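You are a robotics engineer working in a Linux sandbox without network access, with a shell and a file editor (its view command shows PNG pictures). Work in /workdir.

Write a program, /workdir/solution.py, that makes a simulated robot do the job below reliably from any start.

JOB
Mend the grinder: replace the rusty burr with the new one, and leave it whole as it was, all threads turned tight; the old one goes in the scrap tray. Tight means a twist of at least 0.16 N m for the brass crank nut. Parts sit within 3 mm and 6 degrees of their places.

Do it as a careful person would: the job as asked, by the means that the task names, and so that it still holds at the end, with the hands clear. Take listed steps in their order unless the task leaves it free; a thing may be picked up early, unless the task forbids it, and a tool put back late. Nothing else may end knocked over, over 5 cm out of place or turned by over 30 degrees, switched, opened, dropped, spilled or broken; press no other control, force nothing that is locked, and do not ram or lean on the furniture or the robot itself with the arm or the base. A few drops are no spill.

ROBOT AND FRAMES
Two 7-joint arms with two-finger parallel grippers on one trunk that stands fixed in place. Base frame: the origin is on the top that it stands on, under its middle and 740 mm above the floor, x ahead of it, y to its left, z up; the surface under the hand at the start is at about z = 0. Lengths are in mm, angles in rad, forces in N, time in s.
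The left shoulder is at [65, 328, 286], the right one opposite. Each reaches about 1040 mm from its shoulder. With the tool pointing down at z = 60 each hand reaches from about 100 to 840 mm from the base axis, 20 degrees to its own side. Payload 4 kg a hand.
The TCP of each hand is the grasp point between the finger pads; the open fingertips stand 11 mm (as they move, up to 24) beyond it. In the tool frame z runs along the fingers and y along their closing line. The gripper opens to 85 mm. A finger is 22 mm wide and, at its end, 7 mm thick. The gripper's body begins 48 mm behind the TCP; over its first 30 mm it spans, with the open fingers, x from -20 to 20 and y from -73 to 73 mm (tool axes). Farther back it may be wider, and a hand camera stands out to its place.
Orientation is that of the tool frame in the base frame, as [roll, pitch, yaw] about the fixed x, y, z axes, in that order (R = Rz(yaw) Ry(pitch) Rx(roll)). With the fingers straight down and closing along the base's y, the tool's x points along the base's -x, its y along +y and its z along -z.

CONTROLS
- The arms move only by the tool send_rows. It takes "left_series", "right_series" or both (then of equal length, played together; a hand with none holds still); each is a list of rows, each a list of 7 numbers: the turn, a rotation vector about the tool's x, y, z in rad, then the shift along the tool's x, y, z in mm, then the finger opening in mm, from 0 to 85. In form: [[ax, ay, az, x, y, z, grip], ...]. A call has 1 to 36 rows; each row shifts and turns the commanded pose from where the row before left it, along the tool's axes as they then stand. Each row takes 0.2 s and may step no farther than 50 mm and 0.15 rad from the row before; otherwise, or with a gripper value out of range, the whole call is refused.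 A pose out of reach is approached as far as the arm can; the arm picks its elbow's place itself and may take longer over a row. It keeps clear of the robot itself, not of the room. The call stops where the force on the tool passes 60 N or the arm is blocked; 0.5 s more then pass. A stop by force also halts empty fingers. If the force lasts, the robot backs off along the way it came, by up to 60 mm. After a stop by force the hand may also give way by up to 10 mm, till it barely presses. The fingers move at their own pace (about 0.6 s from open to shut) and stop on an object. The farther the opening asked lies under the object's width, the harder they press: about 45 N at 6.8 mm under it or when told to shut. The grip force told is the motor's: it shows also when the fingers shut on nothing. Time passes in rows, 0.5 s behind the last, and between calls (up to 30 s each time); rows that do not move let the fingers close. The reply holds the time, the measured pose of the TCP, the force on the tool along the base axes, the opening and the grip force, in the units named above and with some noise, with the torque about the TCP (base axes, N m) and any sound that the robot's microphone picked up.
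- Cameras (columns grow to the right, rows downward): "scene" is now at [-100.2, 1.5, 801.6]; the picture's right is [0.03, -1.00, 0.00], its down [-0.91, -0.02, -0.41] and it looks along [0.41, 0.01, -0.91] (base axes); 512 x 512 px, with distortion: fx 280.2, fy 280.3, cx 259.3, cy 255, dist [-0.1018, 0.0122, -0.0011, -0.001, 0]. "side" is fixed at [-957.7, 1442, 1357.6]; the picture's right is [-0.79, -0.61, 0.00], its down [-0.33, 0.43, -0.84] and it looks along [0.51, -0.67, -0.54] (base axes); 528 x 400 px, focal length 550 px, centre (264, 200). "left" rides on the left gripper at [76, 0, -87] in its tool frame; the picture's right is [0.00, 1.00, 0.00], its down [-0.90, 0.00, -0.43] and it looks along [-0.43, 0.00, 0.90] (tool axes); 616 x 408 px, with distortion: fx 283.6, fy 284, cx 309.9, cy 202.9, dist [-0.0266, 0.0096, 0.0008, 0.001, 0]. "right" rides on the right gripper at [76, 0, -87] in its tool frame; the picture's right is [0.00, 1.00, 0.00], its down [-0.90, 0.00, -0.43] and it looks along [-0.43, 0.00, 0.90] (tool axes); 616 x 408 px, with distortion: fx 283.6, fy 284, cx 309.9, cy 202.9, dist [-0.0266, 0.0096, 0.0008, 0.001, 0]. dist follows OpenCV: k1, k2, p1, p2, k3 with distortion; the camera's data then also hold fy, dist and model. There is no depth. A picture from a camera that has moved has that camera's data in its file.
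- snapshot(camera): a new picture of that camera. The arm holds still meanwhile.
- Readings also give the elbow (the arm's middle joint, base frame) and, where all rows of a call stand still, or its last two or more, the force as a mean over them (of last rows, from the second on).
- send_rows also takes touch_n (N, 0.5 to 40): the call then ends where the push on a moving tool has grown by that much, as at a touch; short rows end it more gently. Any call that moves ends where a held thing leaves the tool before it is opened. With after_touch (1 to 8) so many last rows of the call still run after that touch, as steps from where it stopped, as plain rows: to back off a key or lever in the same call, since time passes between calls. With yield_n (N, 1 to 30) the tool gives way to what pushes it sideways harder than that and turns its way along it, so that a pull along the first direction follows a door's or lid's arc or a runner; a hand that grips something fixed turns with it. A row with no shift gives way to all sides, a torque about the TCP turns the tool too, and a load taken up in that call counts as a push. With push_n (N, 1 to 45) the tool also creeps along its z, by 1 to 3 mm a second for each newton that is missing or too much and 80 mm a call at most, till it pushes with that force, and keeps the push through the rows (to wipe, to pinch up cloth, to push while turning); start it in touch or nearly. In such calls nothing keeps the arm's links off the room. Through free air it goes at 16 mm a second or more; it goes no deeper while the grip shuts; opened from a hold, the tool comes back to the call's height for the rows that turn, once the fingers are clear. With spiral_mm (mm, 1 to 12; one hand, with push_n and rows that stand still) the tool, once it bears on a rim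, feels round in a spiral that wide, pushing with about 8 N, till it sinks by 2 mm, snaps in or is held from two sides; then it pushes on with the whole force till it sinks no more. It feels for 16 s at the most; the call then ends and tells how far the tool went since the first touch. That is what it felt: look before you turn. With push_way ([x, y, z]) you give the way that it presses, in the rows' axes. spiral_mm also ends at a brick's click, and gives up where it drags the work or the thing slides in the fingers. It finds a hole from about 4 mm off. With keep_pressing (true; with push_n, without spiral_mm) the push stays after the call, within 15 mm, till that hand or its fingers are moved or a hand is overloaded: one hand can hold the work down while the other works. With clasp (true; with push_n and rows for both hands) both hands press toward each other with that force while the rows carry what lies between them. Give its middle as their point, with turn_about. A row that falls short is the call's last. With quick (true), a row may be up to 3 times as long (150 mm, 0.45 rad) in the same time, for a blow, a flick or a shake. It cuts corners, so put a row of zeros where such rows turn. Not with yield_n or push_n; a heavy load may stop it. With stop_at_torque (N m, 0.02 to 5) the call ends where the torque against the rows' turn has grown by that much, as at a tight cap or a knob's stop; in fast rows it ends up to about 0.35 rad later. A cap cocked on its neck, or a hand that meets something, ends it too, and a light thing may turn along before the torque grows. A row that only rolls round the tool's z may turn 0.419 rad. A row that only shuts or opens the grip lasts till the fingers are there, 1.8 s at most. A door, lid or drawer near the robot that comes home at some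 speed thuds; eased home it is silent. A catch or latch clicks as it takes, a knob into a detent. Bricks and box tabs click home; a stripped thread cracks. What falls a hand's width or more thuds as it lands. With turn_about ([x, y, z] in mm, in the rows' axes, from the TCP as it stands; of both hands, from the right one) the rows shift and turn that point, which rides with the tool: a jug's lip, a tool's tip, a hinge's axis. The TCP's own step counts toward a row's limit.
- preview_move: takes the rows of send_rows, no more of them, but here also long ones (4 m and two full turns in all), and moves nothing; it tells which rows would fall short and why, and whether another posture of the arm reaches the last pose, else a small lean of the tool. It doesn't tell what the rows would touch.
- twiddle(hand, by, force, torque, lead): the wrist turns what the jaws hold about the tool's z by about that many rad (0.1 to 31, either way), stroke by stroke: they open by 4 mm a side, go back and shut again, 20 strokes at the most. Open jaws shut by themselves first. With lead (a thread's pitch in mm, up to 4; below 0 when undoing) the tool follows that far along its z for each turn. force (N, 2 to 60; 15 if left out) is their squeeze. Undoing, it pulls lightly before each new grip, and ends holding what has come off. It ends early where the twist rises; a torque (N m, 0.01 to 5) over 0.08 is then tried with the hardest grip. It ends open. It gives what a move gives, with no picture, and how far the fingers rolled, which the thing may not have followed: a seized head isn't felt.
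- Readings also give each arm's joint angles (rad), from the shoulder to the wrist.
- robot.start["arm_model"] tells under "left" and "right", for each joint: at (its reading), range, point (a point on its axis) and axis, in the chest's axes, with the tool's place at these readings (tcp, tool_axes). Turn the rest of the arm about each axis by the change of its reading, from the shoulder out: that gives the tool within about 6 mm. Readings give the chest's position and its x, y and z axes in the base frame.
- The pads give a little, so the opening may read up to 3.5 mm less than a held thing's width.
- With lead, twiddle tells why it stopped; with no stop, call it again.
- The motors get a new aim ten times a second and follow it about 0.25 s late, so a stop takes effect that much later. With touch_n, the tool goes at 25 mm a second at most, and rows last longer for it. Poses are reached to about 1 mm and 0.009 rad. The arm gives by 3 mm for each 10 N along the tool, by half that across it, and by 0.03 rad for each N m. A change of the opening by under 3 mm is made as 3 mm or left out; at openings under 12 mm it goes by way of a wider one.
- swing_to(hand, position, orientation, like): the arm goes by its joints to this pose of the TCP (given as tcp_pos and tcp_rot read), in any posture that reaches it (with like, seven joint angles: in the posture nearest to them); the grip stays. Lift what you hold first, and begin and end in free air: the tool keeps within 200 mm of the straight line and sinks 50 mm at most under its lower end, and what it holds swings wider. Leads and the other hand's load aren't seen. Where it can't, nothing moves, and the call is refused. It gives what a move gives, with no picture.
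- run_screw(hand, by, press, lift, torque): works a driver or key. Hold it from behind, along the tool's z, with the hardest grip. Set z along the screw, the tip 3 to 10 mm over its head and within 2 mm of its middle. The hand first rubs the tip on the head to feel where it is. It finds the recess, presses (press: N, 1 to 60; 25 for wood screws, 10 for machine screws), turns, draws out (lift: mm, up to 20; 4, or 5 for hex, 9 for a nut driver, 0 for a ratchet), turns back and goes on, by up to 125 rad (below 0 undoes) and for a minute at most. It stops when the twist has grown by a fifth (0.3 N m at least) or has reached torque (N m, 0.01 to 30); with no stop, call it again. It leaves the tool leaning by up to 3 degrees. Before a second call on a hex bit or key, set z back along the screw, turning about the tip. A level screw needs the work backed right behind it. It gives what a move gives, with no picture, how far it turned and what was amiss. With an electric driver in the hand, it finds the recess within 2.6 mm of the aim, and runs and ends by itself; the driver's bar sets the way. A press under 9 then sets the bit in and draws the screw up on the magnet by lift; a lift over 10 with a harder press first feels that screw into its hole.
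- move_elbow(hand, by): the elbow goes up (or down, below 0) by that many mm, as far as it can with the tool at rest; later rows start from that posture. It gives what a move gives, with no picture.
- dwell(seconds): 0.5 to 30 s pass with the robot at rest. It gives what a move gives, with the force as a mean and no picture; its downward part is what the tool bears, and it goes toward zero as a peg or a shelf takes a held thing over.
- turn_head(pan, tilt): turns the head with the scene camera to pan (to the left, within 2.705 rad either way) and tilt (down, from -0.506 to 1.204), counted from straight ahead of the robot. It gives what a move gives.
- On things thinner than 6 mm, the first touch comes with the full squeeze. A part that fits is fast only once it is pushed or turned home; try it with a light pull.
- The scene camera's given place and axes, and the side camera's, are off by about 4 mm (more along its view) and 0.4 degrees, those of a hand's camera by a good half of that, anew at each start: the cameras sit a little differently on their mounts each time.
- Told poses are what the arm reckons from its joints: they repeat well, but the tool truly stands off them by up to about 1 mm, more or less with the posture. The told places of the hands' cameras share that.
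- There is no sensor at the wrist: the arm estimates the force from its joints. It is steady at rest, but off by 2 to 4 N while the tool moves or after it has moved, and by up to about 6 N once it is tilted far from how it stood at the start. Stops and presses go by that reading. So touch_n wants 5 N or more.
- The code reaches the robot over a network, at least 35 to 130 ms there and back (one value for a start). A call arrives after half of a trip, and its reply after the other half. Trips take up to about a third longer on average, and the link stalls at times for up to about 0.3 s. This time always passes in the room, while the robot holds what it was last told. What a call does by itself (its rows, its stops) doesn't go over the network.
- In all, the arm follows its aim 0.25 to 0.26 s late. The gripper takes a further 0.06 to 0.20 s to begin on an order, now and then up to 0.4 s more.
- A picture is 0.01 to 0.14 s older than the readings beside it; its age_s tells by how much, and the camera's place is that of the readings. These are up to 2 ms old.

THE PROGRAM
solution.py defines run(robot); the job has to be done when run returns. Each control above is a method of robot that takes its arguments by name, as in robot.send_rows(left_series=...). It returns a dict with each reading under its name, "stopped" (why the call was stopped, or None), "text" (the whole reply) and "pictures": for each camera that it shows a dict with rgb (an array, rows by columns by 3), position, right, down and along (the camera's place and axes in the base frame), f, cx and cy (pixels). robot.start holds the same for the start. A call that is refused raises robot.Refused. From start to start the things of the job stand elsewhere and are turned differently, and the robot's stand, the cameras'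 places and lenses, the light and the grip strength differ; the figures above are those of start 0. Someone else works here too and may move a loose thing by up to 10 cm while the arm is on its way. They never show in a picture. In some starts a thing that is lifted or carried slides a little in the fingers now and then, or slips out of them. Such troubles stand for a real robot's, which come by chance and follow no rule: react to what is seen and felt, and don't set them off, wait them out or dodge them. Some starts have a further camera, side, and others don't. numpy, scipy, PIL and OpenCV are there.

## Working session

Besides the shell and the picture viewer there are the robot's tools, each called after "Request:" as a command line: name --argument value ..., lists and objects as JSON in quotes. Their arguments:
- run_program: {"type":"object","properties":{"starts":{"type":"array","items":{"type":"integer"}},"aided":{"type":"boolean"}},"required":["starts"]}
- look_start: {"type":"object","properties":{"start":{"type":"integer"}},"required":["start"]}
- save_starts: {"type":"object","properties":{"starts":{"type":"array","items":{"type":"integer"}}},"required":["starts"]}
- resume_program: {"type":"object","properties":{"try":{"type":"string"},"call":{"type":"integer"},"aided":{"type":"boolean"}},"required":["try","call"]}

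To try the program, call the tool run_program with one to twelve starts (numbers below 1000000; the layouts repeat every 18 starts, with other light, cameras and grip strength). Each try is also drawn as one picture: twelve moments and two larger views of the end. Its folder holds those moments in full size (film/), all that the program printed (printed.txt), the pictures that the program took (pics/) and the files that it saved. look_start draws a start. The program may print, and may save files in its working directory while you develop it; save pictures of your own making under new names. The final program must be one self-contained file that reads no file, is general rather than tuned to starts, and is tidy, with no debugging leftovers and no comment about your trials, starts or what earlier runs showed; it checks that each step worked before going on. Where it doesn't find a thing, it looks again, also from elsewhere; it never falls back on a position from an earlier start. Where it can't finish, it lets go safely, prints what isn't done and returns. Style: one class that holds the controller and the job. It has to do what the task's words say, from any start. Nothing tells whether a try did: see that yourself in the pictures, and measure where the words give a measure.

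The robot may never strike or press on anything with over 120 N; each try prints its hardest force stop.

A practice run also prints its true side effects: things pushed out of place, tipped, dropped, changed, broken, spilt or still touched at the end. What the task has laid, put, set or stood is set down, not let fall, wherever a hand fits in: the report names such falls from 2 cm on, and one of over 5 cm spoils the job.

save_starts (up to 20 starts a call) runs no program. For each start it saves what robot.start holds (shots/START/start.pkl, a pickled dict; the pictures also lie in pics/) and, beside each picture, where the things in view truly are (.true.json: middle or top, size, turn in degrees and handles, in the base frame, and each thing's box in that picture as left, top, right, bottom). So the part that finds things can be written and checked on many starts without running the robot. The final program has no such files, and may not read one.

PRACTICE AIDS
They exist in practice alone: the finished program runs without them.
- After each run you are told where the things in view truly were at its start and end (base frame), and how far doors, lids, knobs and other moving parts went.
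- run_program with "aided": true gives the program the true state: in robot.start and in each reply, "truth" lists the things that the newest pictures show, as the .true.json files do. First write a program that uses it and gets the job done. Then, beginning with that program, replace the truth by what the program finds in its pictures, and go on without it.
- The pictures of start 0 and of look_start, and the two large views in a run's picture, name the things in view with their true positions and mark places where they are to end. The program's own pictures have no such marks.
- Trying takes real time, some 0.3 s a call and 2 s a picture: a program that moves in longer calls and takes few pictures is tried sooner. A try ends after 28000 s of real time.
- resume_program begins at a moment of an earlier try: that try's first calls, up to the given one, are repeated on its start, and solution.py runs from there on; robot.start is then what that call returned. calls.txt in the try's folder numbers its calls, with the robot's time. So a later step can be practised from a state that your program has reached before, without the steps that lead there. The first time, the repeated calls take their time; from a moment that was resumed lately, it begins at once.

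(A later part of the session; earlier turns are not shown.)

```bash
mkdir -p /workdir/dev; cd /workdir; cat > dev/base.py <<'EOF'
import numpy as np, cv2, pickle
from scipy.spatial.transform import Rotation as Rot

def down(yaw=0.0, tilt=0.0):
    """tool pointing down; yaw 0: camera on the robot's side. tilt>0 leans fingers away from camera side"""
    return Rot.from_euler('z', yaw).as_matrix() @ np.diag([-1.0, 1.0, -1.0]) @ Rot.from_euler('y', -tilt).as_matrix()

class B:
    def __init__(s, robot):
        s.r = robot; s.last = robot.start; s.n = 0
        s.cmd = {h: s.pose(h) for h in ('left', 'right')}
        s.grip = {h: min(85.0, s.last[h + '_gripper_width']) for h in ('left', 'right')}
        s.truth = {}
        s.note(robot.start)
    def note(s, r):
        if 'left_tcp_pos' in r: s.last = r
        t = r.get('truth')
        if t:
            for o in (t['things'] if isinstance(t, dict) else t):
                if 'centre' in o: s.truth[o['name']] = o
        return r
    def pose(s, h):
        return np.array(s.last[h + '_tcp_pos'], float), Rot.from_euler('xyz', s.last[h + '_tcp_rot']).as_matrix()
    def show(s, h, tag=''):
        r = s.last
        print(tag, 't', r['time_s'], h, r[h + '_tcp_pos'], r[h + '_tcp_rot'], 'F', r[h + '_ft_force'], 'T', r[h + '_torque'], 'w', r[h + '_gripper_width'], 'g', r[h + '_grip_force'], 'q', r[h + '_joint angles'], 'stop', r['stopped'])
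    def rows(s, h, p, R, step=40, turn=0.14, start=None):
        p0, R0 = start or s.pose(h)
        rv = Rot.from_matrix(R0.T @ R).as_rotvec()
        n = int(max(1, np.ceil(np.linalg.norm(p - p0) / step), np.ceil(np.linalg.norm(rv) / turn)))
        out = []
        for i in range(n):
            Ri = R0 @ Rot.from_rotvec(rv * i / n).as_matrix()
            out.append([*(rv / n), *(Ri.T @ (p - p0) / n), s.grip[h]])
        return [[float(v) for v in r] for r in out]
    def move(s, h, p, R=None, step=40, turn=0.14, **kw):
        p = np.array(p, float)
        if R is None: R = s.pose(h)[1]
        rows = s.rows(h, p, R, step, turn)
        for i in range(0, len(rows), 36):
            r = s.note(s.r.send_rows(**{h + '_series': rows[i:i + 36]}, **kw))
            if r['stopped']: break
        return r
    def setgrip(s, h, w):
        s.grip[h] = float(w)
        return s.note(s.r.send_rows(**{h + '_series': [[0, 0, 0, 0, 0, 0, float(w)]]}))
    def snap(s, cam, tag=''):
        r = s.note(s.r.snapshot(camera=cam))
        p = r['pictures'][cam]
        pickle.dump((p, {k: v for k, v in r.items() if k != 'pictures'}), open(f'snap_{s.n:02d}_{tag}.pkl', 'wb'))
        cv2.imwrite(f'snap_{s.n:02d}_{tag}.png', p['rgb'][:, :, ::-1])
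        s.n += 1
        return p
    def campose(s, target, dist, yaw, elev):
        """tool pose with the camera looking at target from dist, looking elev below level, toward heading yaw"""
        R = down(yaw, np.pi / 2 - elev - 0.4456)
        al = R @ np.array([-0.431, 0, 0.902])
        c = np.array(target, float) - al * dist
        return c - R @ np.array([76, 0, -87.0]), R
EOF
cat > dev/e1.py <<'EOF'
def run(robot):
    b = B(robot)
    print(robot.start['truth'])
    h = 'right'
    L = np.array(b.truth['spice grinder leaflet']['centre']); yl = np.radians(b.truth['spice grinder leaflet']['yaw']) + np.pi/2
    print(L, yl)
    e = np.array([-np.sin(yl), np.cos(yl), 0])
    f = np.array([np.cos(yl), np.sin(yl), 0])
    for k, (o, u, d) in enumerate([(0, 0, 300), (110, 40, 230), (-110, 40, 230)]):
        p, R = b.campose(L + e * o + [0, 0, u] + f * u * 0.6, d, yl, 0.7)
        r = b.move(h, p, R); b.show(h); print(r['text']); print(r.keys(), r['pictures'].keys())
        b.snap(h, 'leaflet')
    b.move(h, [350, -200, 350], down(0))
    h = 'left'
    G = np.array(b.truth['spice grinder body']['centre'])
    for (yaw, el, d, z) in [(-1.57, 1.2, 230, 130), (-1.57, 0.6, 230, 110), (-2.3, 0.35, 230, 110), (-2.8, 0.35, 230, 110), (-2.8, 1.5, 200, 150)]:
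        p, R = b.campose([G[0], G[1], z], d, yaw, el)
        p0, R0 = b.pose(h)
        b.move(h, [p0[0], p0[1], max(p0[2], 260)], R0)
        b.move(h, [p[0], p[1], max(p[2], 260)], R)
        r = b.move(h, p, R); b.show(h); print(p)
        b.snap(h, 'grinder')
EOF
cat dev/base.py dev/e1.py > solution.py
```

```text
(no output)
```

Request:
run_program --starts '[14]' --aided true

```text
start 14: the program ran to its end; ended at 27 s after 27 calls; force stops 0; side effects: none; picture: runs/002_start14/film.png
truly, at the start (base frame, mm): spice grinder body middle [245.0, 66.0, 86.0], turned -65.0 degrees; new burr middle [162.0, 206.0, 11.0], turned 7.0 degrees; copper hopper middle [245.0, 66.0, 105.0], turned -65.0 degrees; grinder crank middle [261.0, 31.0, 162.0], turned -65.0 degrees; brass crank nut middle [245.0, 66.0, 166.0], turned -65.0 degrees; rusty burr middle [245.0, 66.0, 86.0], turned -65.0 degrees; scrap tray top [313.0, -183.0, 4.0], turned -93.0 degrees; spice grinder leaflet middle [565.0, -216.0, 133.0], turned -89.0 degrees; scrap tray middle [313.0, -183.0, 11.0], turned -93.0 degrees
truly, at the end (base frame, mm): spice grinder body middle [245.0, 66.0, 86.0], turned -65.0 degrees; new burr middle [162.0, 206.0, 11.0], turned 7.0 degrees; copper hopper middle [245.0, 66.0, 105.0], turned -65.0 degrees; grinder crank middle [261.0, 31.0, 162.0], turned -65.0 degrees; brass crank nut middle [245.0, 66.0, 166.0], turned -65.0 degrees; rusty burr middle [245.0, 66.0, 86.0], turned -65.0 degrees; scrap tray top [313.0, -183.0, 4.0], turned -93.0 degrees; spice grinder leaflet middle [565.0, -216.0, 133.0], turned -89.0 degrees; scrap tray middle [313.0, -183.0, 11.0], turned -93.0 degrees
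5 right [519.5, -327.0, 273.1] [3.14, 0.428, -3.129] F [-0.3, 1.6, 0.3] T [-0.25, 0.0, -0.25] w 85.3 g 0.0 q [-0.346, 0.15, -0.391, 1.922, 0.101, 0.654, 3.058] stop None
time_s: 6.5
left_tcp_pos: [388.6, 245.8, 385.1]
left_tcp_rot: [-3.14, 0.002, -3.14]
left_ft_force: [0.0, -0.5, 0.6]
left_torque: [0.06, -0.01, -0.05]
left_gripper_width: 85.3
left_grip_force: 0.2
left_joint angles: [-0.855, 0.342, -1.51, 1.52, 0.342, 1.595, 2.499]
left_elbow: [140.0, 439.1, 684.0]
right_tcp_pos: [519.5, -327.0, 273.1]
right_tcp_rot: [3.14, 0.428, -3.129]
right_ft_force: [-0.3, 1.6, 0.3]
right_torque: [-0.25, 0.0, -0.25]
right_gripper_width: 85.3
right_grip_force: 0.0
right_joint angles: [-0.346, 0.15, -0.391, 1.922, 0.101, 0.654, 3.058]
right_elbow: [114.9, -355.8, 702.1]
right joints allow a turn about the tool's z of: [6.283, 0.0]
chest position: [0.2, -0.1, 285.8]
chest axes: [[1.0, 0.0, 0.0], [0.0, 1.0, 0.0], [0.0, 0.0, 1.0]]
head pan, tilt: [-0.077, 1.175]
dict_keys(['stopped', 'text', 'time_s', 'left_tcp_pos', 'left_tcp_rot', 'left_ft_force', 'left_torque', 'left_gripper_width', 'left_grip_force', 'left_joint angles', 'left_elbow', 'right_tcp_pos', 'right_tcp_rot', 'right_ft_force', 'right_torque', 'right_gripper_width', 'right_grip_force', 'right_joint angles', 'right_elbow', "right joints allow a turn about the tool's z of", 'chest position', 'chest axes', 'head pan, tilt', 'truth', 'pictures']) dict_keys([])
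 t 13.3 left [244.7, 81.0, 252.3] [-3.142, -0.075, 1.578] F [0.7, 0.9, 0.1] T [-0.09, 0.3, 0.01] w 85.3 g 0.0 q [-0.031, 0.785, -1.765, 1.899, 0.747, 1.543, 2.8] stop None
[244.98880136  80.0628634  251.85173059]
 t 17.1 left [243.3, 147.0, 202.0] [-3.133, 0.52, 1.572] F [0.0, 0.7, 0.0] T [0.03, 0.16, -0.02] w 85.3 g 0.1 q [-0.648, 1.271, -2.26, 2.447, 1.042, 1.251, 2.728] stop None
[244.93596797 146.40922274 202.62808051]
 t 20.9 left [291.2, 142.4, 258.7] [-3.111, 0.703, 1.082] F [-0.7, 0.9, 0.3] T [-0.02, -0.08, 0.05] w 85.3 g 0.0 q [-0.138, 1.777, -2.833, 2.039, 0.972, 2.047, 3.061] stop None
[312.17799495 141.18652838 179.85493143]
 t 23.6 left [290.3, 141.4, 260.2] [-3.11, 0.705, 1.074] F [-0.9, 2.1, -1.0] T [-0.13, -0.01, 0.28] w 85.3 g 0.0 q [-0.133, 1.773, -2.833, 2.033, 0.969, 2.047, 3.063] stop None
[340.00057878  99.77553978 179.85493143]
 t 26.4 left [278.8, 132.0, 259.4] [3.124, 0.597, 0.984] F [0.1, 0.4, -0.3] T [0.07, 0.14, 0.06] w 85.3 g 0.1 q [-0.08, 1.695, -2.78, 2.051, 0.967, 2.056, 3.053] stop None
[221.72627915  57.72549794 240.65024287]
```

```bash
cd /workdir/runs/002_start14; ls . pics; cat calls.txt | cut -c1-200; head -c 2500 printed.txt; python3 -c "
import cv2,numpy as np,glob
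f=sorted(glob.glob('snap*.png'))
ims=[cv2.resize(cv2.imread(x),None,fx=1.5,fy=1.5,interpolation=cv2.INTER_CUBIC) for x in f]
cv2.imwrite('/tmp/m1.png',np.vstack([np.hstack([i[::-1,::-1] for i in ims[0:2]]),np.hstack([ims[2][::-1,::-1],ims[3][::-1,::-1]])]))
cv2.imwrite('/tmp/m2.png',np.vstack([np.hstack([i[::-1,::-1] for i in ims[4:6]]),np.hstack([ims[6][::-1,::-1],ims[7][::-1,::-1]])]))
"
```

```text
.:
calls.txt
film
film.png
pics
printed.txt
snap_00_leaflet.pkl
snap_00_leaflet.png
snap_01_leaflet.pkl
snap_01_leaflet.png
snap_02_leaflet.pkl
snap_02_leaflet.png
snap_03_grinder.pkl
snap_03_grinder.png
snap_04_grinder.pkl
snap_04_grinder.png
snap_05_grinder.pkl
snap_05_grinder.png
snap_06_grinder.pkl
snap_06_grinder.png
snap_07_grinder.pkl
snap_07_grinder.png
solution.py

pics:
000_left.json
000_left.png
000_right.json
000_right.png
000_scene.json
000_scene.png
000_side.json
000_side.png
002_right.json
002_right.png
004_right.json
004_right.png
007_right.json
007_right.png
013_left.json
013_left.png
017_left.json
017_left.png
022_left.json
022_left.png
027_left.json
027_left.png
031_left.json
031_left.png
1 2.4 s send_rows
2 2.5 s snapshot
3 4.0 s send_rows
4 4.1 s snapshot
5 6.5 s send_rows
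6 6.7 s snapshot
7 8.5 s send_rows
8 9.4 s send_rows
9 12.5 s send_rows
10 13.3 s send_rows
11 13.4 s snapshot
12 14.3 s send_rows
13 16.0 s send_rows
14 17.1 s send_rows
15 17.2 s snapshot
16 18.2 s send_rows
17 20.0 s send_rows
18 20.9 s send_rows
19 21.0 s snapshot
20 21.9 s send_rows
21 22.8 s send_rows
22 23.6 s send_rows
23 23.8 s snapshot
24 24.7 s send_rows
25 25.6 s send_rows
26 26.4 s send_rows
27 26.6 s snapshot
[{'name': 'spice grinder body', 'centre': [245.0, 66.0, 86.0], 'size': [136.0, 136.0, 172.0], 'yaw': -65.0, 'tilt': 0, 'foot_top_z': [0.0, 172.0]}, {'name': 'new burr', 'centre': [162.0, 206.0, 11.0], 'size': [44.0, 44.0, 22.0], 'yaw': 7.0, 'tilt': 0, 'foot_top_z': [0.0, 22.0]}, {'name': 'copper hopper', 'centre': [245.0, 66.0, 105.0], 'size': [58.0, 58.0, 66.0], 'yaw': -65.0, 'tilt': 0, 'foot_top_z': [72.0, 138.0]}, {'name': 'grinder crank', 'centre': [261.0, 31.0, 162.0], 'size': [96.0, 24.0, 40.0], 'yaw': -65.0, 'tilt': 4, 'foot_top_z': [139.0, 185.0]}, {'name': 'brass crank nut', 'centre': [245.0, 66.0, 166.0], 'size': [30.0, 30.0, 15.0], 'yaw': -65.0, 'tilt': 0, 'foot_top_z': [158.0, 173.0]}, {'name': 'rusty burr', 'centre': [245.0, 66.0, 86.0], 'size': [44.0, 44.0, 22.0], 'yaw': -65.0, 'tilt': 0, 'foot_top_z': [75.0, 97.0]}, {'name': 'scrap tray', 'top': [313.0, -183.0, 4.0], 'size': [116.0, 86.0], 'yaw': -93.0}, {'name': 'spice grinder leaflet', 'centre': [565.0, -216.0, 133.0], 'size': [420.0, 193.0, 265.0], 'yaw': -89.0, 'tilt': 0, 'foot_top_z': [0.0, 265.0]}, {'name': 'scrap tray', 'centre': [313.0, -183.0, 11.0], 'size': [130.0, 100.0, 22.0], 'yaw': -93.0, 'tilt': 0, 'foot_top_z': [0.0, 22.0]}]
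[ 565. -216.  133.] 0.01745329251994332
 t 2.4 right [441.3, -217.4, 278.6] [3.141, 0.426, -3.122] F [-0.1, 1.1, 1.6] T [-0.25, 0.18, -0.05] w 85.3 g 0.0 q [0.241, 0.0, -0.164, 2.054, 0.243, 0.705, 2.601] stop None
time_s: 2.4
left_tcp_pos: [388.6, 245.8, 385.2]
left_tcp_rot: [-3.14, 0.002, -3.14]
left_ft_force: [0.1, -0.1, 0.1]
left_torque: [0.03, -0.03, -0.03]
left_gripper_width: 85.3
left_grip_force: 0.0
left_joint angles: [-0.855, 0.342, -1.51, 1.52, 0.342, 1.595, 2.499]
left_elbow: [140.0, 439.1, 684.0]
right_tcp_pos: [441.3, -217.4, 278.6]
right_tcp_rot: [3.141, 0.426, -3.122]
right_ft_force: [-0.1, 1.1, 1.6]
right_torque: [-0.25, 0.18, -0.05]
right_gripper_width: 85.3
right_grip_force: 0.0
right_joint angles: [0.241, 0.0, -0.164, 2.054, 0.243, 0.705, 2.601]
right_elbow: [60.2, -336.0, 707.1]
right joints allow a turn about the tool's z of: [5.585, -0.349]
chest position: [0.2, -0.1, 285.8]
chest axes: [[1.0, 0.0, 0.0], [0.0, 1.0, 0.0], [0.0, 0.0, 1.0]]
head pan, tilt: [-0.077, 1.175]
dict_keys(['stopped', 'text', 'time_s', 'left_tcp_pos', 'left_tcp_rot', 'left_ft_force', 'left_torque', 'left_gripper_width', 'left_grip_force', 'left_joint angles', 'left_elbow', 'right_tcp_pos', 'right_tcp_rot', 'right_ft_force', 'right_torque', 'right_gripper_width'
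```

View /tmp/m1.png

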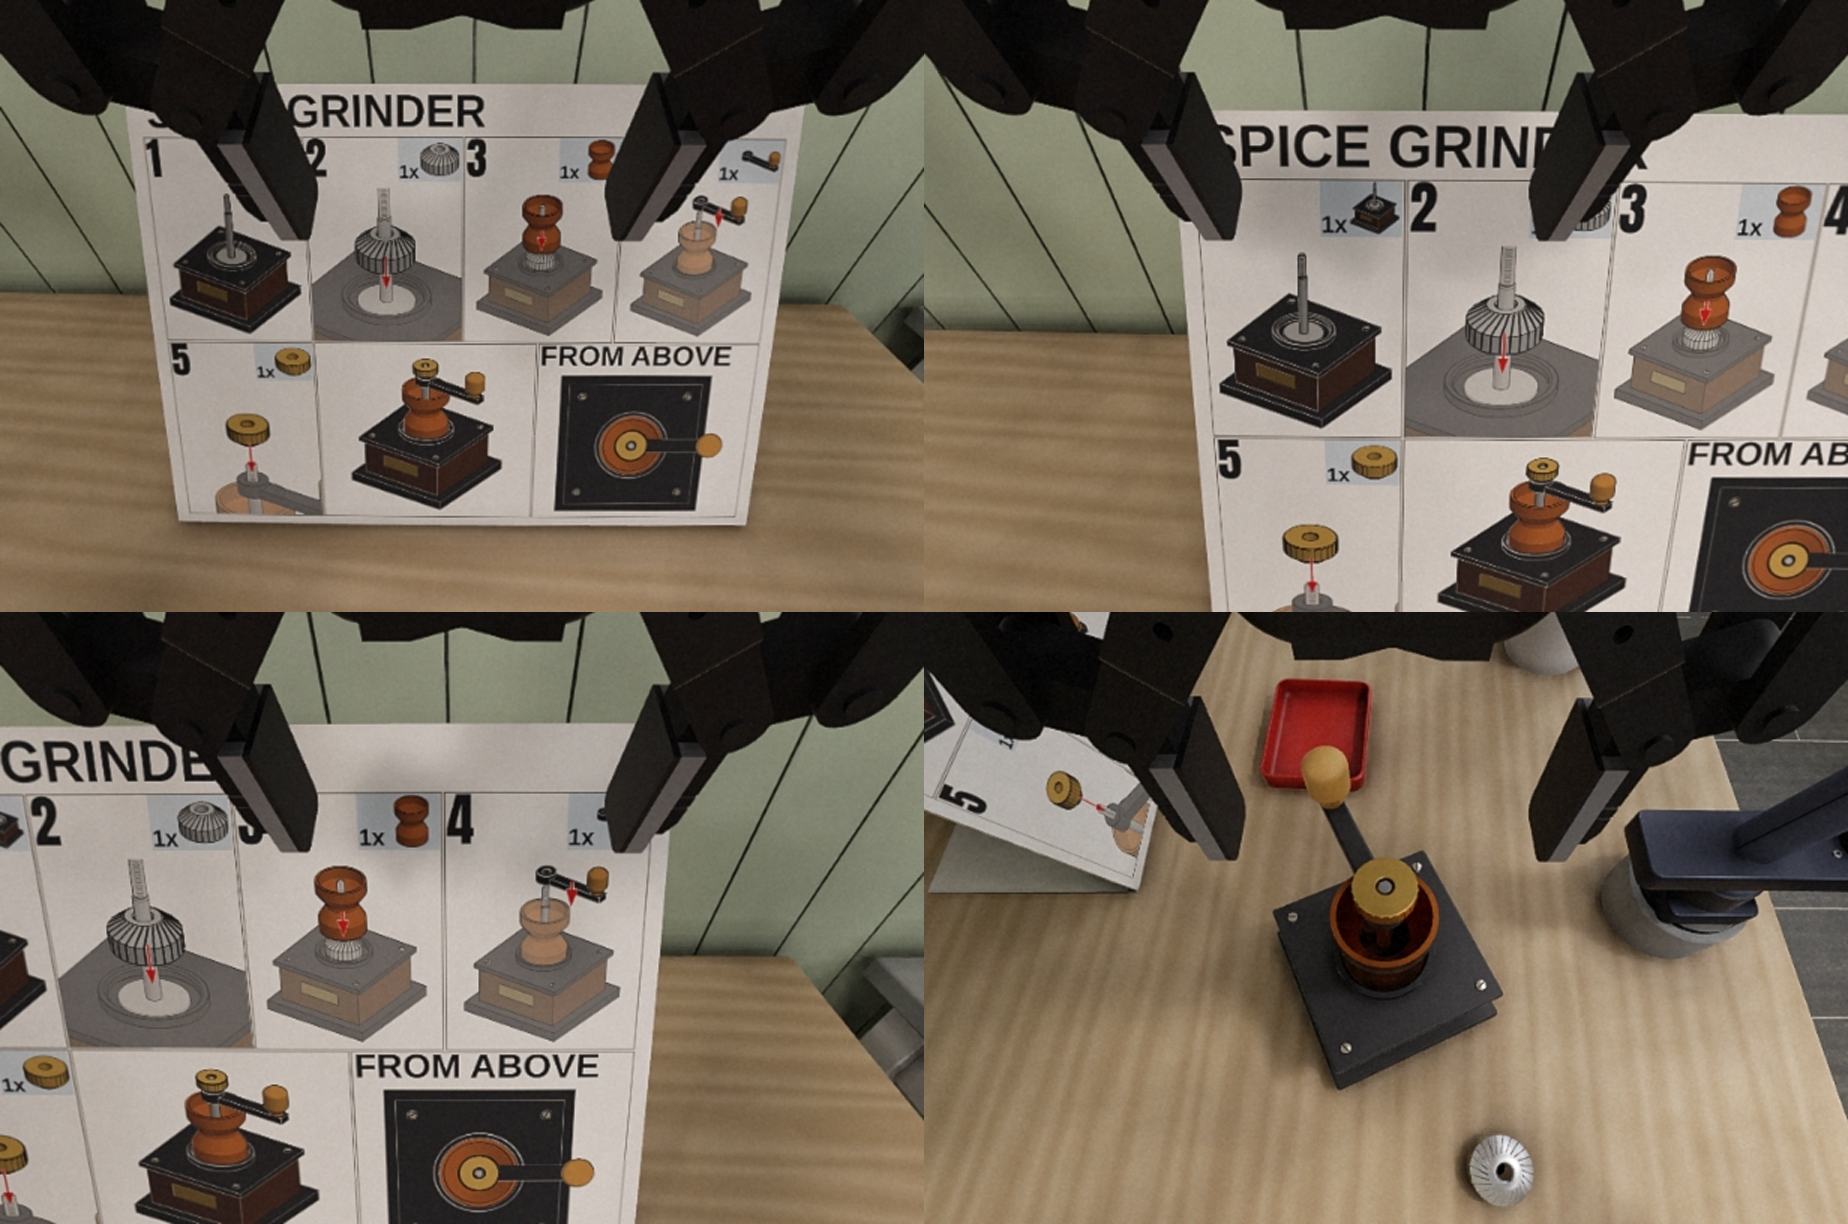

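View /tmp/m2.png

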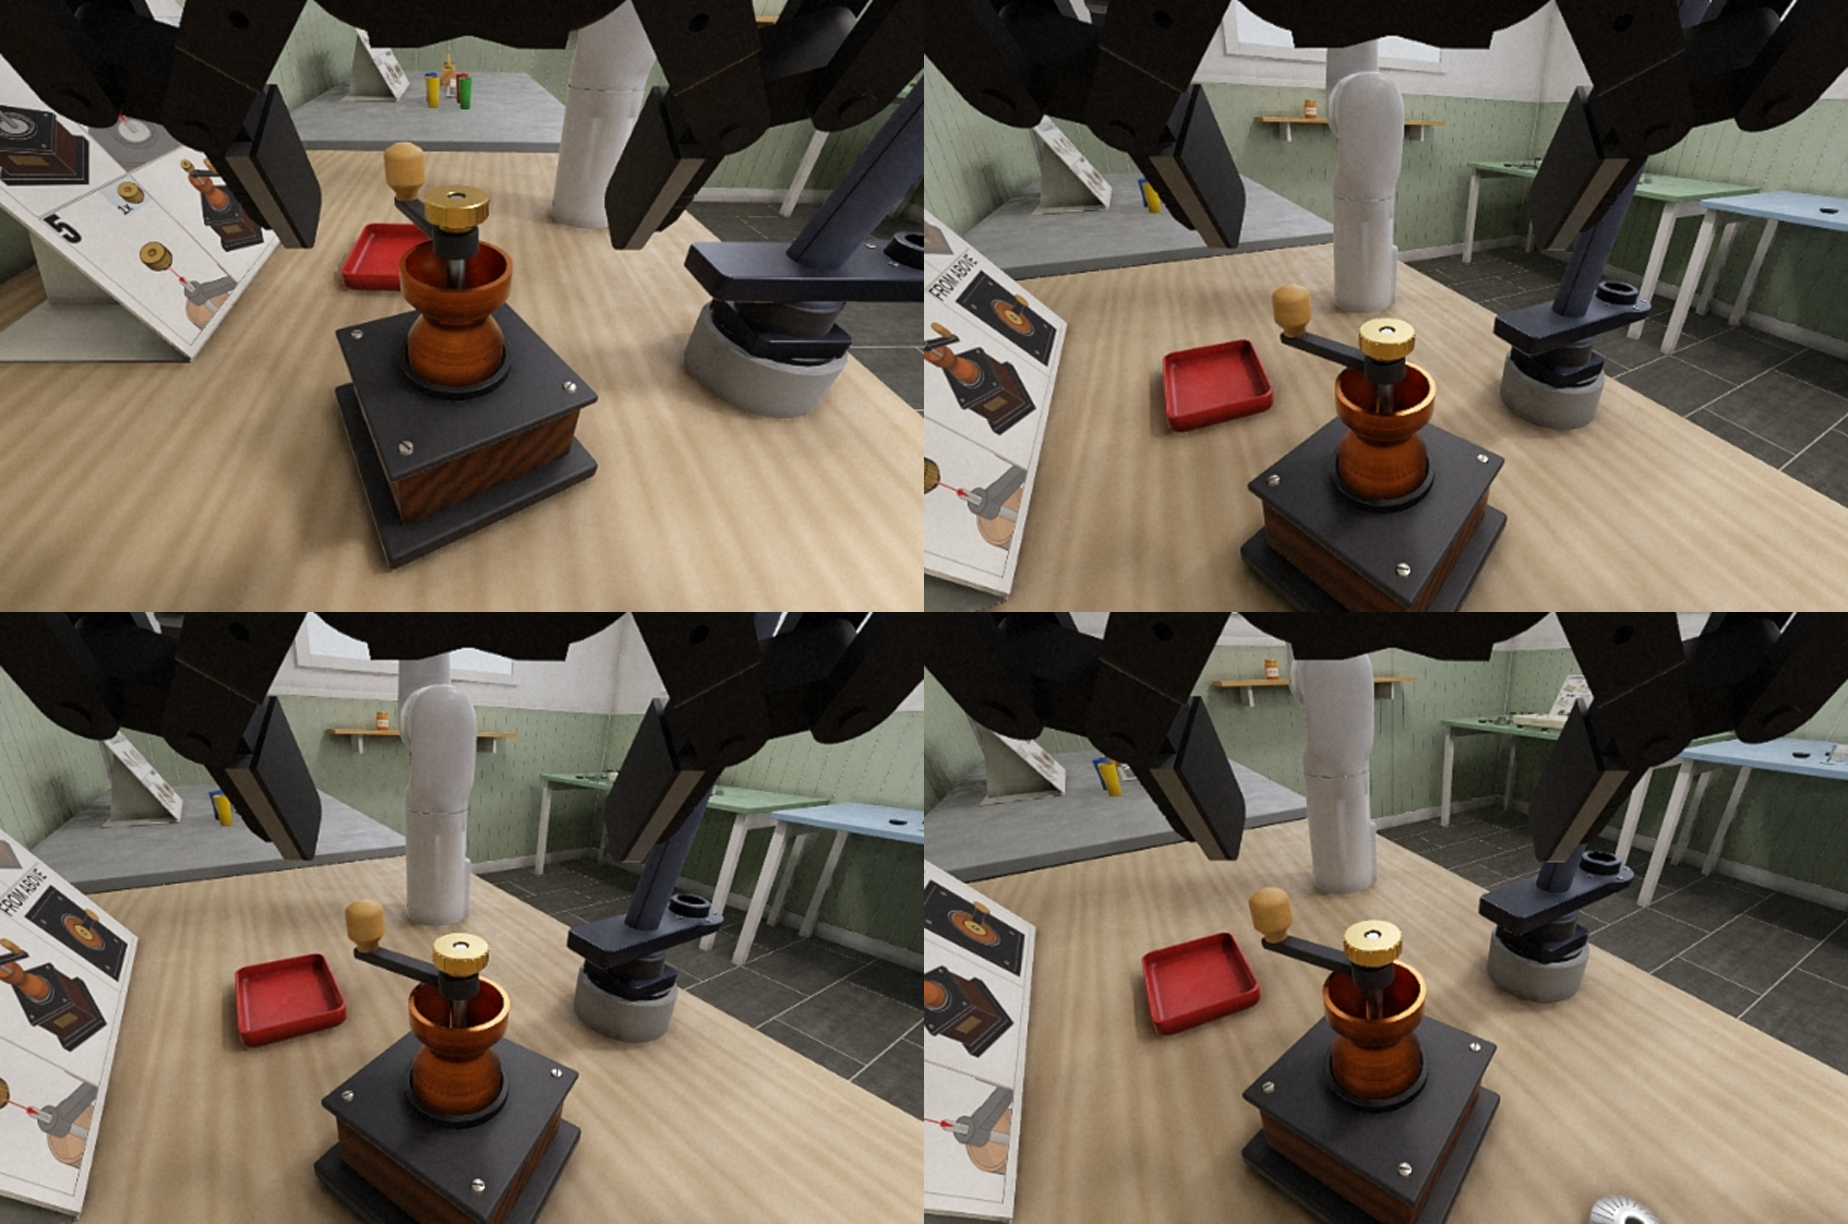

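```bash
cd /workdir/runs/002_start14; python3 -c "
import cv2,numpy as np,glob
f=sorted(glob.glob('snap*.png'))
ims=[cv2.imread(x)[::-1,::-1] for x in f]
def c(i,x,y,w=100,h=100,s=5): return cv2.resize(ims[i][y-h//2:y+h//2,x-w//2:x+w//2],None,fx=s,fy=s,interpolation=cv2.INTER_CUBIC)
cv2.imwrite('/tmp/m1.png',np.vstack([np.hstack([c(1,388,200),c(2,375,190),c(1,260,357)]),np.hstack([c(4,295,145),c(7,270,225),c(3,300,195)])]))
"
```

```text
(no output)
```

View /tmp/m1.png

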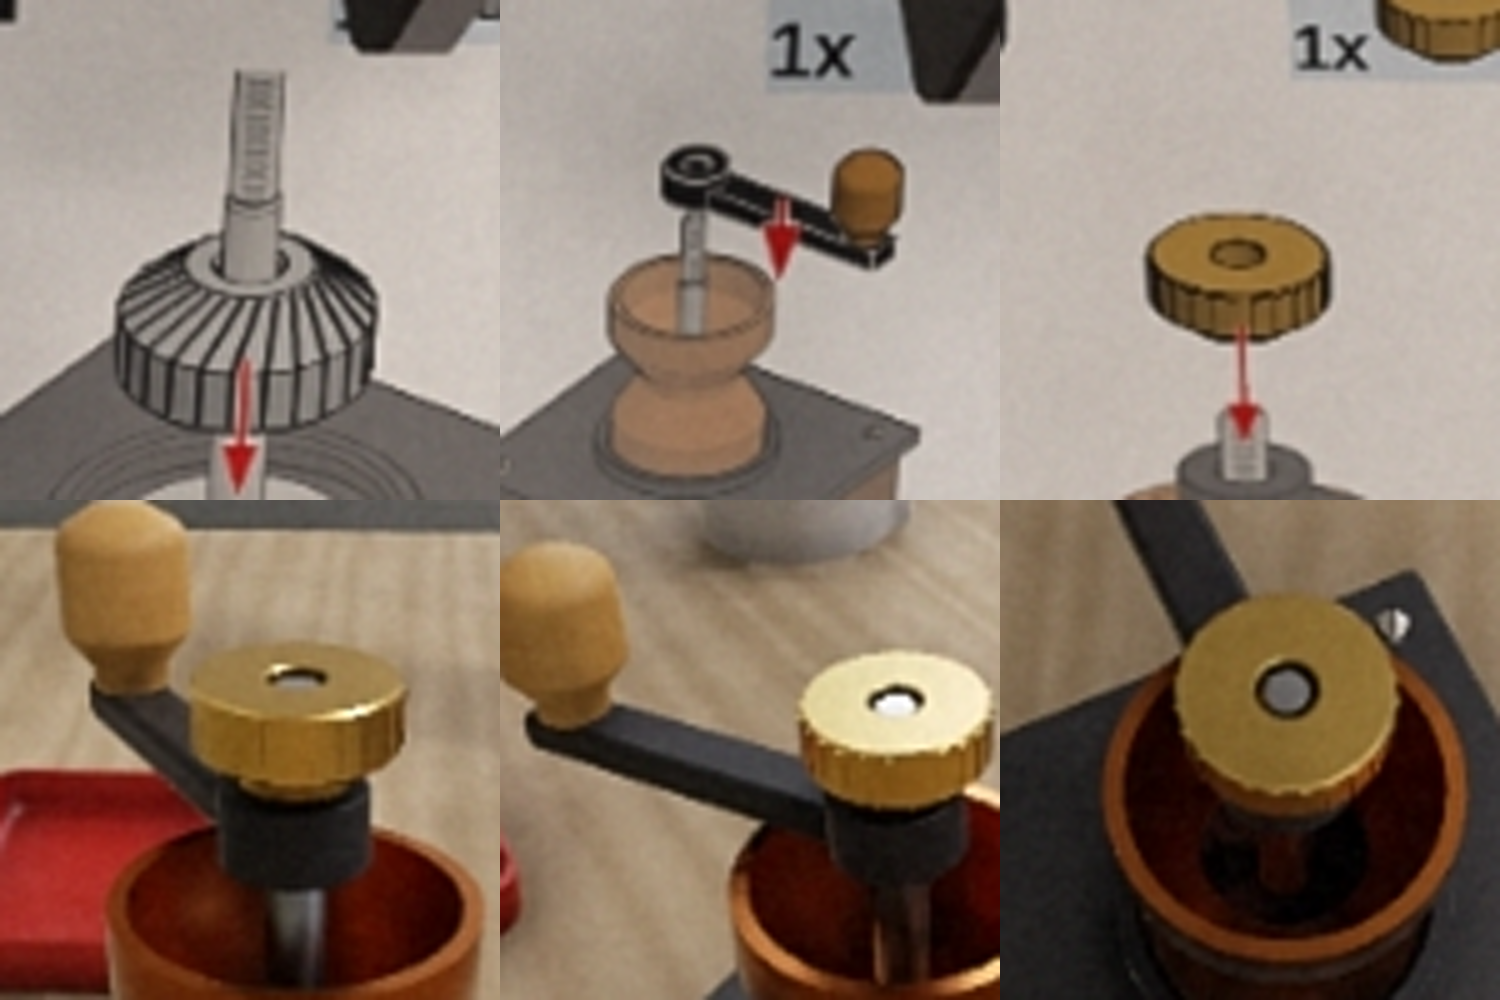

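```bash
cd /workdir; cat >> dev/base.py <<'EOF'
    def tr(s, *names):
        for n, o in s.truth.items():
            if any(k in n for k in names): print('   ', n, o['centre'], o['yaw'], o['tilt'], o['foot_top_z'])
    def text(s, h):
        for l in s.last['text'].split('\n'):
            if not l.startswith(('left_', 'right_', 'chest', 'head', 'time')): print('   |', l)
def ext(w):
    return 24 - 57.15 * (1 - np.sqrt(1 - ((w / 2 - 5.9) / 57.15) ** 2))
EOF
cat > dev/e2.py <<'EOF'
def run(robot):
    b = B(robot)
    G = np.array(b.truth['spice grinder body']['centre']); G[2] = 0
    yaw = np.radians(b.truth['spice grinder body']['yaw'])
    b.move('left', [300, 330, 420])
    h = 'right'
    for w in (85, 58, 30, 0):
        b.setgrip(h, w)
        b.move(h, [330, -200, 45], down(0))
        b.move(h, [330, -200, 0], down(0), step=2, touch_n=5); b.show(h, f'touch {w}'); b.text(h)
        b.move(h, [330, -200, 45], down(0))
    b.move(h, [330, -200, 260], down(0))
    b.setgrip(h, 50)
    b.move(h, G + [0, 0, 260], down(yaw)); b.snap(h, 'above')
    b.move(h, G + [0, 0, 210], down(yaw)); b.snap(h, 'above')
    b.move(h, G + [0, 0, 184], down(yaw), step=10); b.show(h); b.snap(h, 'atnut')
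    b.setgrip(h, 25); b.show(h); b.snap(h, 'gripnut')
    for i in range(8):
        r = b.note(robot.twiddle(hand=h, by=-6.28, force=40, lead=-1.5)); b.show(h, 'tw'); b.text(h); b.tr('nut', 'crank', 'body')
        if r[h + '_grip_force'] > 5: break
    b.snap(h, 'end')
EOF
cat dev/base.py dev/e2.py > solution.py
```

```text
(no output)
```

Request:
run_program --starts '[1]' --aided true

```text
start 1: the program ran to its end; ended at 319 s after 35 calls; force stops 0; side effects: sm nut is still touched; picture: runs/003_start1/film.png
truly, at the start (base frame, mm): spice grinder body middle [476.0, -102.0, 86.0], turned 13.0 degrees; new burr middle [267.0, 9.0, 11.0], turned -152.0 degrees; copper hopper middle [476.0, -102.0, 105.0], turned 13.0 degrees; grinder crank middle [513.0, -94.0, 162.0], turned 13.0 degrees; brass crank nut middle [476.0, -102.0, 166.0], turned 13.0 degrees; rusty burr middle [476.0, -102.0, 86.0], turned 13.0 degrees; scrap tray top [734.0, -197.0, 4.0], turned -17.0 degrees
truly, at the end (base frame, mm): spice grinder body middle [476.0, -102.0, 86.0], turned 13.0 degrees; new burr middle [267.0, 9.0, 11.0], turned -152.0 degrees; copper hopper middle [476.0, -102.0, 105.0], turned 13.0 degrees; grinder crank middle [513.0, -94.0, 162.0], turned 13.0 degrees; brass crank nut middle [476.0, -102.0, 180.0], turned -53.0 degrees; rusty burr middle [476.0, -102.0, 86.0], turned 13.0 degrees; scrap tray top [734.0, -197.0, 4.0], turned -17.0 degrees; scrap tray middle [734.0, -197.0, 11.0], turned -17.0 degrees; spice grinder leaflet middle [780.0, 176.0, 133.0], turned -1.0 degrees
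 0.11] w 44.4 g 0.2 q [2.88, -1.107, 1.503, 1.634, 1.105, 1.593, 1.967] stop None
   | fingers rolled: -6.283
   | strokes: 3
    spice grinder body [476.0, -102.0, 86.0] 13.0 0 [0.0, 172.0]
    grinder crank [513.0, -94.0, 162.0] 13.0 4 [139.0, 185.0]
    brass crank nut [476.0, -102.0, 168.0] 13.0 0 [161.0, 176.0]
tw t 157.4 right [476.1, -103.0, 187.3] [3.131, 0.002, -2.927] F [0.2, 0.0, -1.1] T [0.19, 0.05, 0.01] w 44.4 g 0.0 q [2.882, -1.119, 1.487, 1.628, 1.11, 1.609, 1.958] stop None
   | fingers rolled: -6.283
   | strokes: 3
    spice grinder body [476.0, -102.0, 86.0] 13.0 0 [0.0, 172.0]
    grinder crank [513.0, -94.0, 162.0] 13.0 4 [139.0, 185.0]
    brass crank nut [476.0, -102.0, 169.0] 13.0 0 [162.0, 177.0]
tw t 195.3 right [476.4, -102.7, 188.6] [3.129, -0.009, -2.927] F [0.0, 0.7, -0.3] T [0.03, -0.07, 0.02] w 44.4 g 0.1 q [2.885, -1.124, 1.484, 1.614, 1.107, 1.623, 1.963] stop None
   | fingers rolled: -6.283
   | strokes: 3
    spice grinder body [476.0, -102.0, 86.0] 13.0 0 [0.0, 172.0]
    grinder crank [513.0, -94.0, 162.0] 13.0 4 [139.0, 185.0]
    brass crank nut [476.0, -102.0, 171.0] 12.0 0 [163.0, 178.0]
tw t 234.1 right [476.6, -102.7, 189.7] [3.14, -0.017, -2.934] F [1.0, -0.1, -1.7] T [0.17, 0.32, 0.04] w 44.4 g 0.1 q [2.897, -1.126, 1.484, 1.599, 1.105, 1.642, 1.96] stop None
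   | fingers rolled: -6.283
   | strokes: 3
    spice grinder body [476.0, -102.0, 86.0] 13.0 0 [0.0, 172.0]
    grinder crank [513.0, -94.0, 162.0] 13.0 4 [139.0, 185.0]
    brass crank nut [476.0, -102.0, 172.0] 11.0 0 [164.0, 179.0]
tw t 271.6 right [476.2, -102.4, 190.9] [-3.131, -0.017, -2.929] F [0.1, 0.8, -0.1] T [-0.07, 0.13, 0.0] w 44.4 g 0.0 q [2.906, -1.126, 1.482, 1.595, 1.11, 1.656, 1.958] stop None
   | fingers rolled: -6.283
   | strokes: 3
    spice grinder body [476.0, -102.0, 86.0] 13.0 0 [0.0, 172.0]
    grinder crank [513.0, -94.0, 162.0] 13.0 4 [139.0, 185.0]
    brass crank nut [476.0, -102.0, 173.0] 11.0 0 [166.0, 181.0]
tw t 319.1 right [476.0, -102.7, 197.4] [-3.131, -0.012, -2.946] F [-0.3, 0.6, -1.7] T [0.04, -0.14, -0.23] w 29.6 g 44.2 q [2.904, -1.115, 1.475, 1.59, 1.103, 1.663, 1.943] stop it has come off its thread and is still held
   | fingers rolled: -6.283
   | strokes: 5
   | stopped: it has come off its thread and is still held
    spice grinder body [476.0, -102.0, 86.0] 13.0 0 [0.0, 172.0]
    grinder crank [513.0, -94.0, 162.0] 13.0 4 [139.0, 185.0]
    brass crank nut [476.0, -102.0, 180.0] -53.0 1 [172.0, 188.0]
```

```bash
cd /workdir; cat $(ls -d runs/* | tail -1)/printed.txt
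```

```text
touch 85 t 10.2 right [330.2, -199.6, 10.9] [3.142, 0.0, 3.138] F [1.9, 0.5, -0.5] T [0.02, 0.18, 0.08] w 85.2 g 0.3 q [2.92, -0.826, 2.281, 2.367, 1.339, 0.611, 1.403] stop stopped in row 19 (right hand): the force on the tool changed by as much as was asked; the commanded pose now lies on the row's line, as far along as the tool got
   | right joints allow a turn about the tool's z of: [4.538, -1.745]
   | stopped in row 19 (right hand): the force on the tool changed by as much as was asked; the commanded pose now lies on the row's line, as far along as the tool got
touch 58 t 16.4 right [329.3, -200.5, 19.6] [-3.141, 0.002, 3.138] F [-0.6, 0.0, -1.0] T [0.15, -0.1, 0.04] w 58.4 g 0.2 q [2.866, -0.843, 2.189, 2.368, 1.325, 0.679, 1.405] stop stopped in row 15 (right hand): the force on the tool changed by as much as was asked; the commanded pose now lies on the row's line, as far along as the tool got
   | right joints allow a turn about the tool's z of: [4.712, -1.745]
   | stopped in row 15 (right hand): the force on the tool changed by as much as was asked; the commanded pose now lies on the row's line, as far along as the tool got
touch 30 t 22.2 right [330.8, -199.4, 23.8] [-3.141, 0.002, 3.14] F [0.8, 0.0, -0.8] T [0.0, 0.06, 0.05] w 30.4 g 0.1 q [2.859, -0.834, 2.175, 2.361, 1.295, 0.686, 1.431] stop stopped in row 13 (right hand): the force on the tool changed by as much as was asked; the commanded pose now lies on the row's line, as far along as the tool got
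   | right joints allow a turn about the tool's z of: [4.712, -1.745]
   | stopped in row 13 (right hand): the force on the tool changed by as much as was asked; the commanded pose now lies on the row's line, as far along as the tool got
touch 0 t 27.9 right [330.3, -199.6, 23.8] [-3.141, 0.002, 3.14] F [0.9, 0.7, -0.1] T [-0.04, 0.15, -0.02] w 0.0 g 33.4 q [2.855, -0.836, 2.169, 2.363, 1.299, 0.691, 1.428] stop stopped in row 12 (right hand): the force on the tool changed by as much as was asked; the commanded pose now lies on the row's line, as far along as the tool got
   | right joints allow a turn about the tool's z of: [4.712, -1.745]
   | stopped in row 12 (right hand): the force on the tool changed by as much as was asked; the commanded pose now lies on the row's line, as far along as the tool got
 t 35.7 right [476.2, -101.7, 183.5] [3.141, 0.0, -2.913] F [1.0, 0.7, -1.3] T [0.06, 0.11, 0.2] w 50.4 g 0.0 q [2.909, -0.866, 1.838, 1.627, 0.857, 1.33, 2.162] stop None
 t 36.9 right [476.4, -102.5, 184.2] [-3.137, 0.0, -2.915] F [0.4, -1.9, -0.7] T [0.02, 0.19, 0.14] w 30.0 g 29.4 q [2.911, -0.864, 1.841, 1.627, 0.859, 1.335, 2.162] stop None
tw t 82.0 right [476.1, -102.8, 185.1] [3.141, 0.005, -2.921] F [0.7, -0.2, -1.1] T [0.11, 0.12, -0.08] w 44.4 g 0.1 q [2.883, -1.063, 1.56, 1.634, 1.07, 1.548, 1.991] stop None
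   | fingers rolled: -6.283
   | strokes: 4
    spice grinder body [476.0, -102.0, 86.0] 13.0 0 [0.0, 172.0]
    grinder crank [513.0, -94.0, 162.0] 13.0 4 [139.0, 185.0]
    brass crank nut [476.0, -102.0, 167.0] 13.0 0 [159.0, 174.0]
tw t 119.7 right [476.0, -103.0, 186.2] [3.133, 0.005, -2.92] F [0.9, 1.9, -2.4] T [-0.05, 0.14, 0.11] w 44.4 g 0.2 q [2.88, -1.107, 1.503, 1.634, 1.105, 1.593, 1.967] stop None
   | fingers rolled: -6.283
   | strokes: 3
    spice grinder body [476.0, -102.0, 86.0] 13.0 0 [0.0, 172.0]
    grinder crank [513.0, -94.0, 162.0] 13.0 4 [139.0, 185.0]
    brass crank nut [476.0, -102.0, 168.0] 13.0 0 [161.0, 176.0]
tw t 157.4 right [476.1, -103.0, 187.3] [3.131, 0.002, -2.927] F [0.2, 0.0, -1.1] T [0.19, 0.05, 0.01] w 44.4 g 0.0 q [2.882, -1.119, 1.487, 1.628, 1.11, 1.609, 1.958] stop None
   | fingers rolled: -6.283
   | strokes: 3
    spice grinder body [476.0, -102.0, 86.0] 13.0 0 [0.0, 172.0]
    grinder crank [513.0, -94.0, 162.0] 13.0 4 [139.0, 185.0]
    brass crank nut [476.0, -102.0, 169.0] 13.0 0 [162.0, 177.0]
tw t 195.3 right [476.4, -102.7, 188.6] [3.129, -0.009, -2.927] F [0.0, 0.7, -0.3] T [0.03, -0.07, 0.02] w 44.4 g 0.1 q [2.885, -1.124, 1.484, 1.614, 1.107, 1.623, 1.963] stop None
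   | fingers rolled: -6.283
   | strokes: 3
    spice grinder body [476.0, -102.0, 86.0] 13.0 0 [0.0, 172.0]
    grinder crank [513.0, -94.0, 162.0] 13.0 4 [139.0, 185.0]
    brass crank nut [476.0, -102.0, 171.0] 12.0 0 [163.0, 178.0]
tw t 234.1 right [476.6, -102.7, 189.7] [3.14, -0.017, -2.934] F [1.0, -0.1, -1.7] T [0.17, 0.32, 0.04] w 44.4 g 0.1 q [2.897, -1.126, 1.484, 1.599, 1.105, 1.642, 1.96] stop None
   | fingers rolled: -6.283
   | strokes: 3
    spice grinder body [476.0, -102.0, 86.0] 13.0 0 [0.0, 172.0]
    grinder crank [513.0, -94.0, 162.0] 13.0 4 [139.0, 185.0]
    brass crank nut [476.0, -102.0, 172.0] 11.0 0 [164.0, 179.0]
tw t 271.6 right [476.2, -102.4, 190.9] [-3.131, -0.017, -2.929] F [0.1, 0.8, -0.1] T [-0.07, 0.13, 0.0] w 44.4 g 0.0 q [2.906, -1.126, 1.482, 1.595, 1.11, 1.656, 1.958] stop None
   | fingers rolled: -6.283
   | strokes: 3
    spice grinder body [476.0, -102.0, 86.0] 13.0 0 [0.0, 172.0]
    grinder crank [513.0, -94.0, 162.0] 13.0 4 [139.0, 185.0]
    brass crank nut [476.0, -102.0, 173.0] 11.0 0 [166.0, 181.0]
tw t 319.1 right [476.0, -102.7, 197.4] [-3.131, -0.012, -2.946] F [-0.3, 0.6, -1.7] T [0.04, -0.14, -0.23] w 29.6 g 44.2 q [2.904, -1.115, 1.475, 1.59, 1.103, 1.663, 1.943] stop it has come off its thread and is still held
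   | fingers rolled: -6.283
   | strokes: 5
   | stopped: it has come off its thread and is still held
    spice grinder body [476.0, -102.0, 86.0] 13.0 0 [0.0, 172.0]
    grinder crank [513.0, -94.0, 162.0] 13.0 4 [139.0, 185.0]
    brass crank nut [476.0, -102.0, 180.0] -53.0 1 [172.0, 188.0]
```

```bash
cd /workdir/runs/003_start1; tail -4 calls.txt; ls film; cat > /workdir/dev/mont.py <<'EOF'
import cv2,numpy as np,glob,sys
d=sys.argv[1]; pat=sys.argv[2] if len(sys.argv)>2 else 'snap*.png'; cols=int(sys.argv[3]) if len(sys.argv)>3 else 3
f=sorted(glob.glob(d+'/'+pat))
if len(sys.argv)>4: f=[f[int(i)] for i in sys.argv[4].split(',')]
ims=[]
for x in f:
    i=cv2.imread(x)
    if i.shape[1]==616: i=i[::-1,::-1].copy()
    i=cv2.resize(i,(616,408)); cv2.putText(i,x.split('/')[-1],(4,400),0,0.5,(0,255,255),1); ims.append(i)
while len(ims)%cols: ims.append(ims[0]*0)
cv2.imwrite('/tmp/m1.png',np.vstack([np.hstack(ims[i:i+cols]) for i in range(0,len(ims),cols)]))
EOF
python3 /workdir/dev/mont.py .
```

```text
32 234.1 s twiddle
33 271.6 s twiddle
34 319.1 s twiddle
35 319.2 s snapshot
00_0s.png
01_6s.png
02_16s.png
03_22s.png
04_28s.png
05_33s.png
06_120s.png
07_157s.png
08_195s.png
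09_234s.png
10_319s.png
11_319s.png
```

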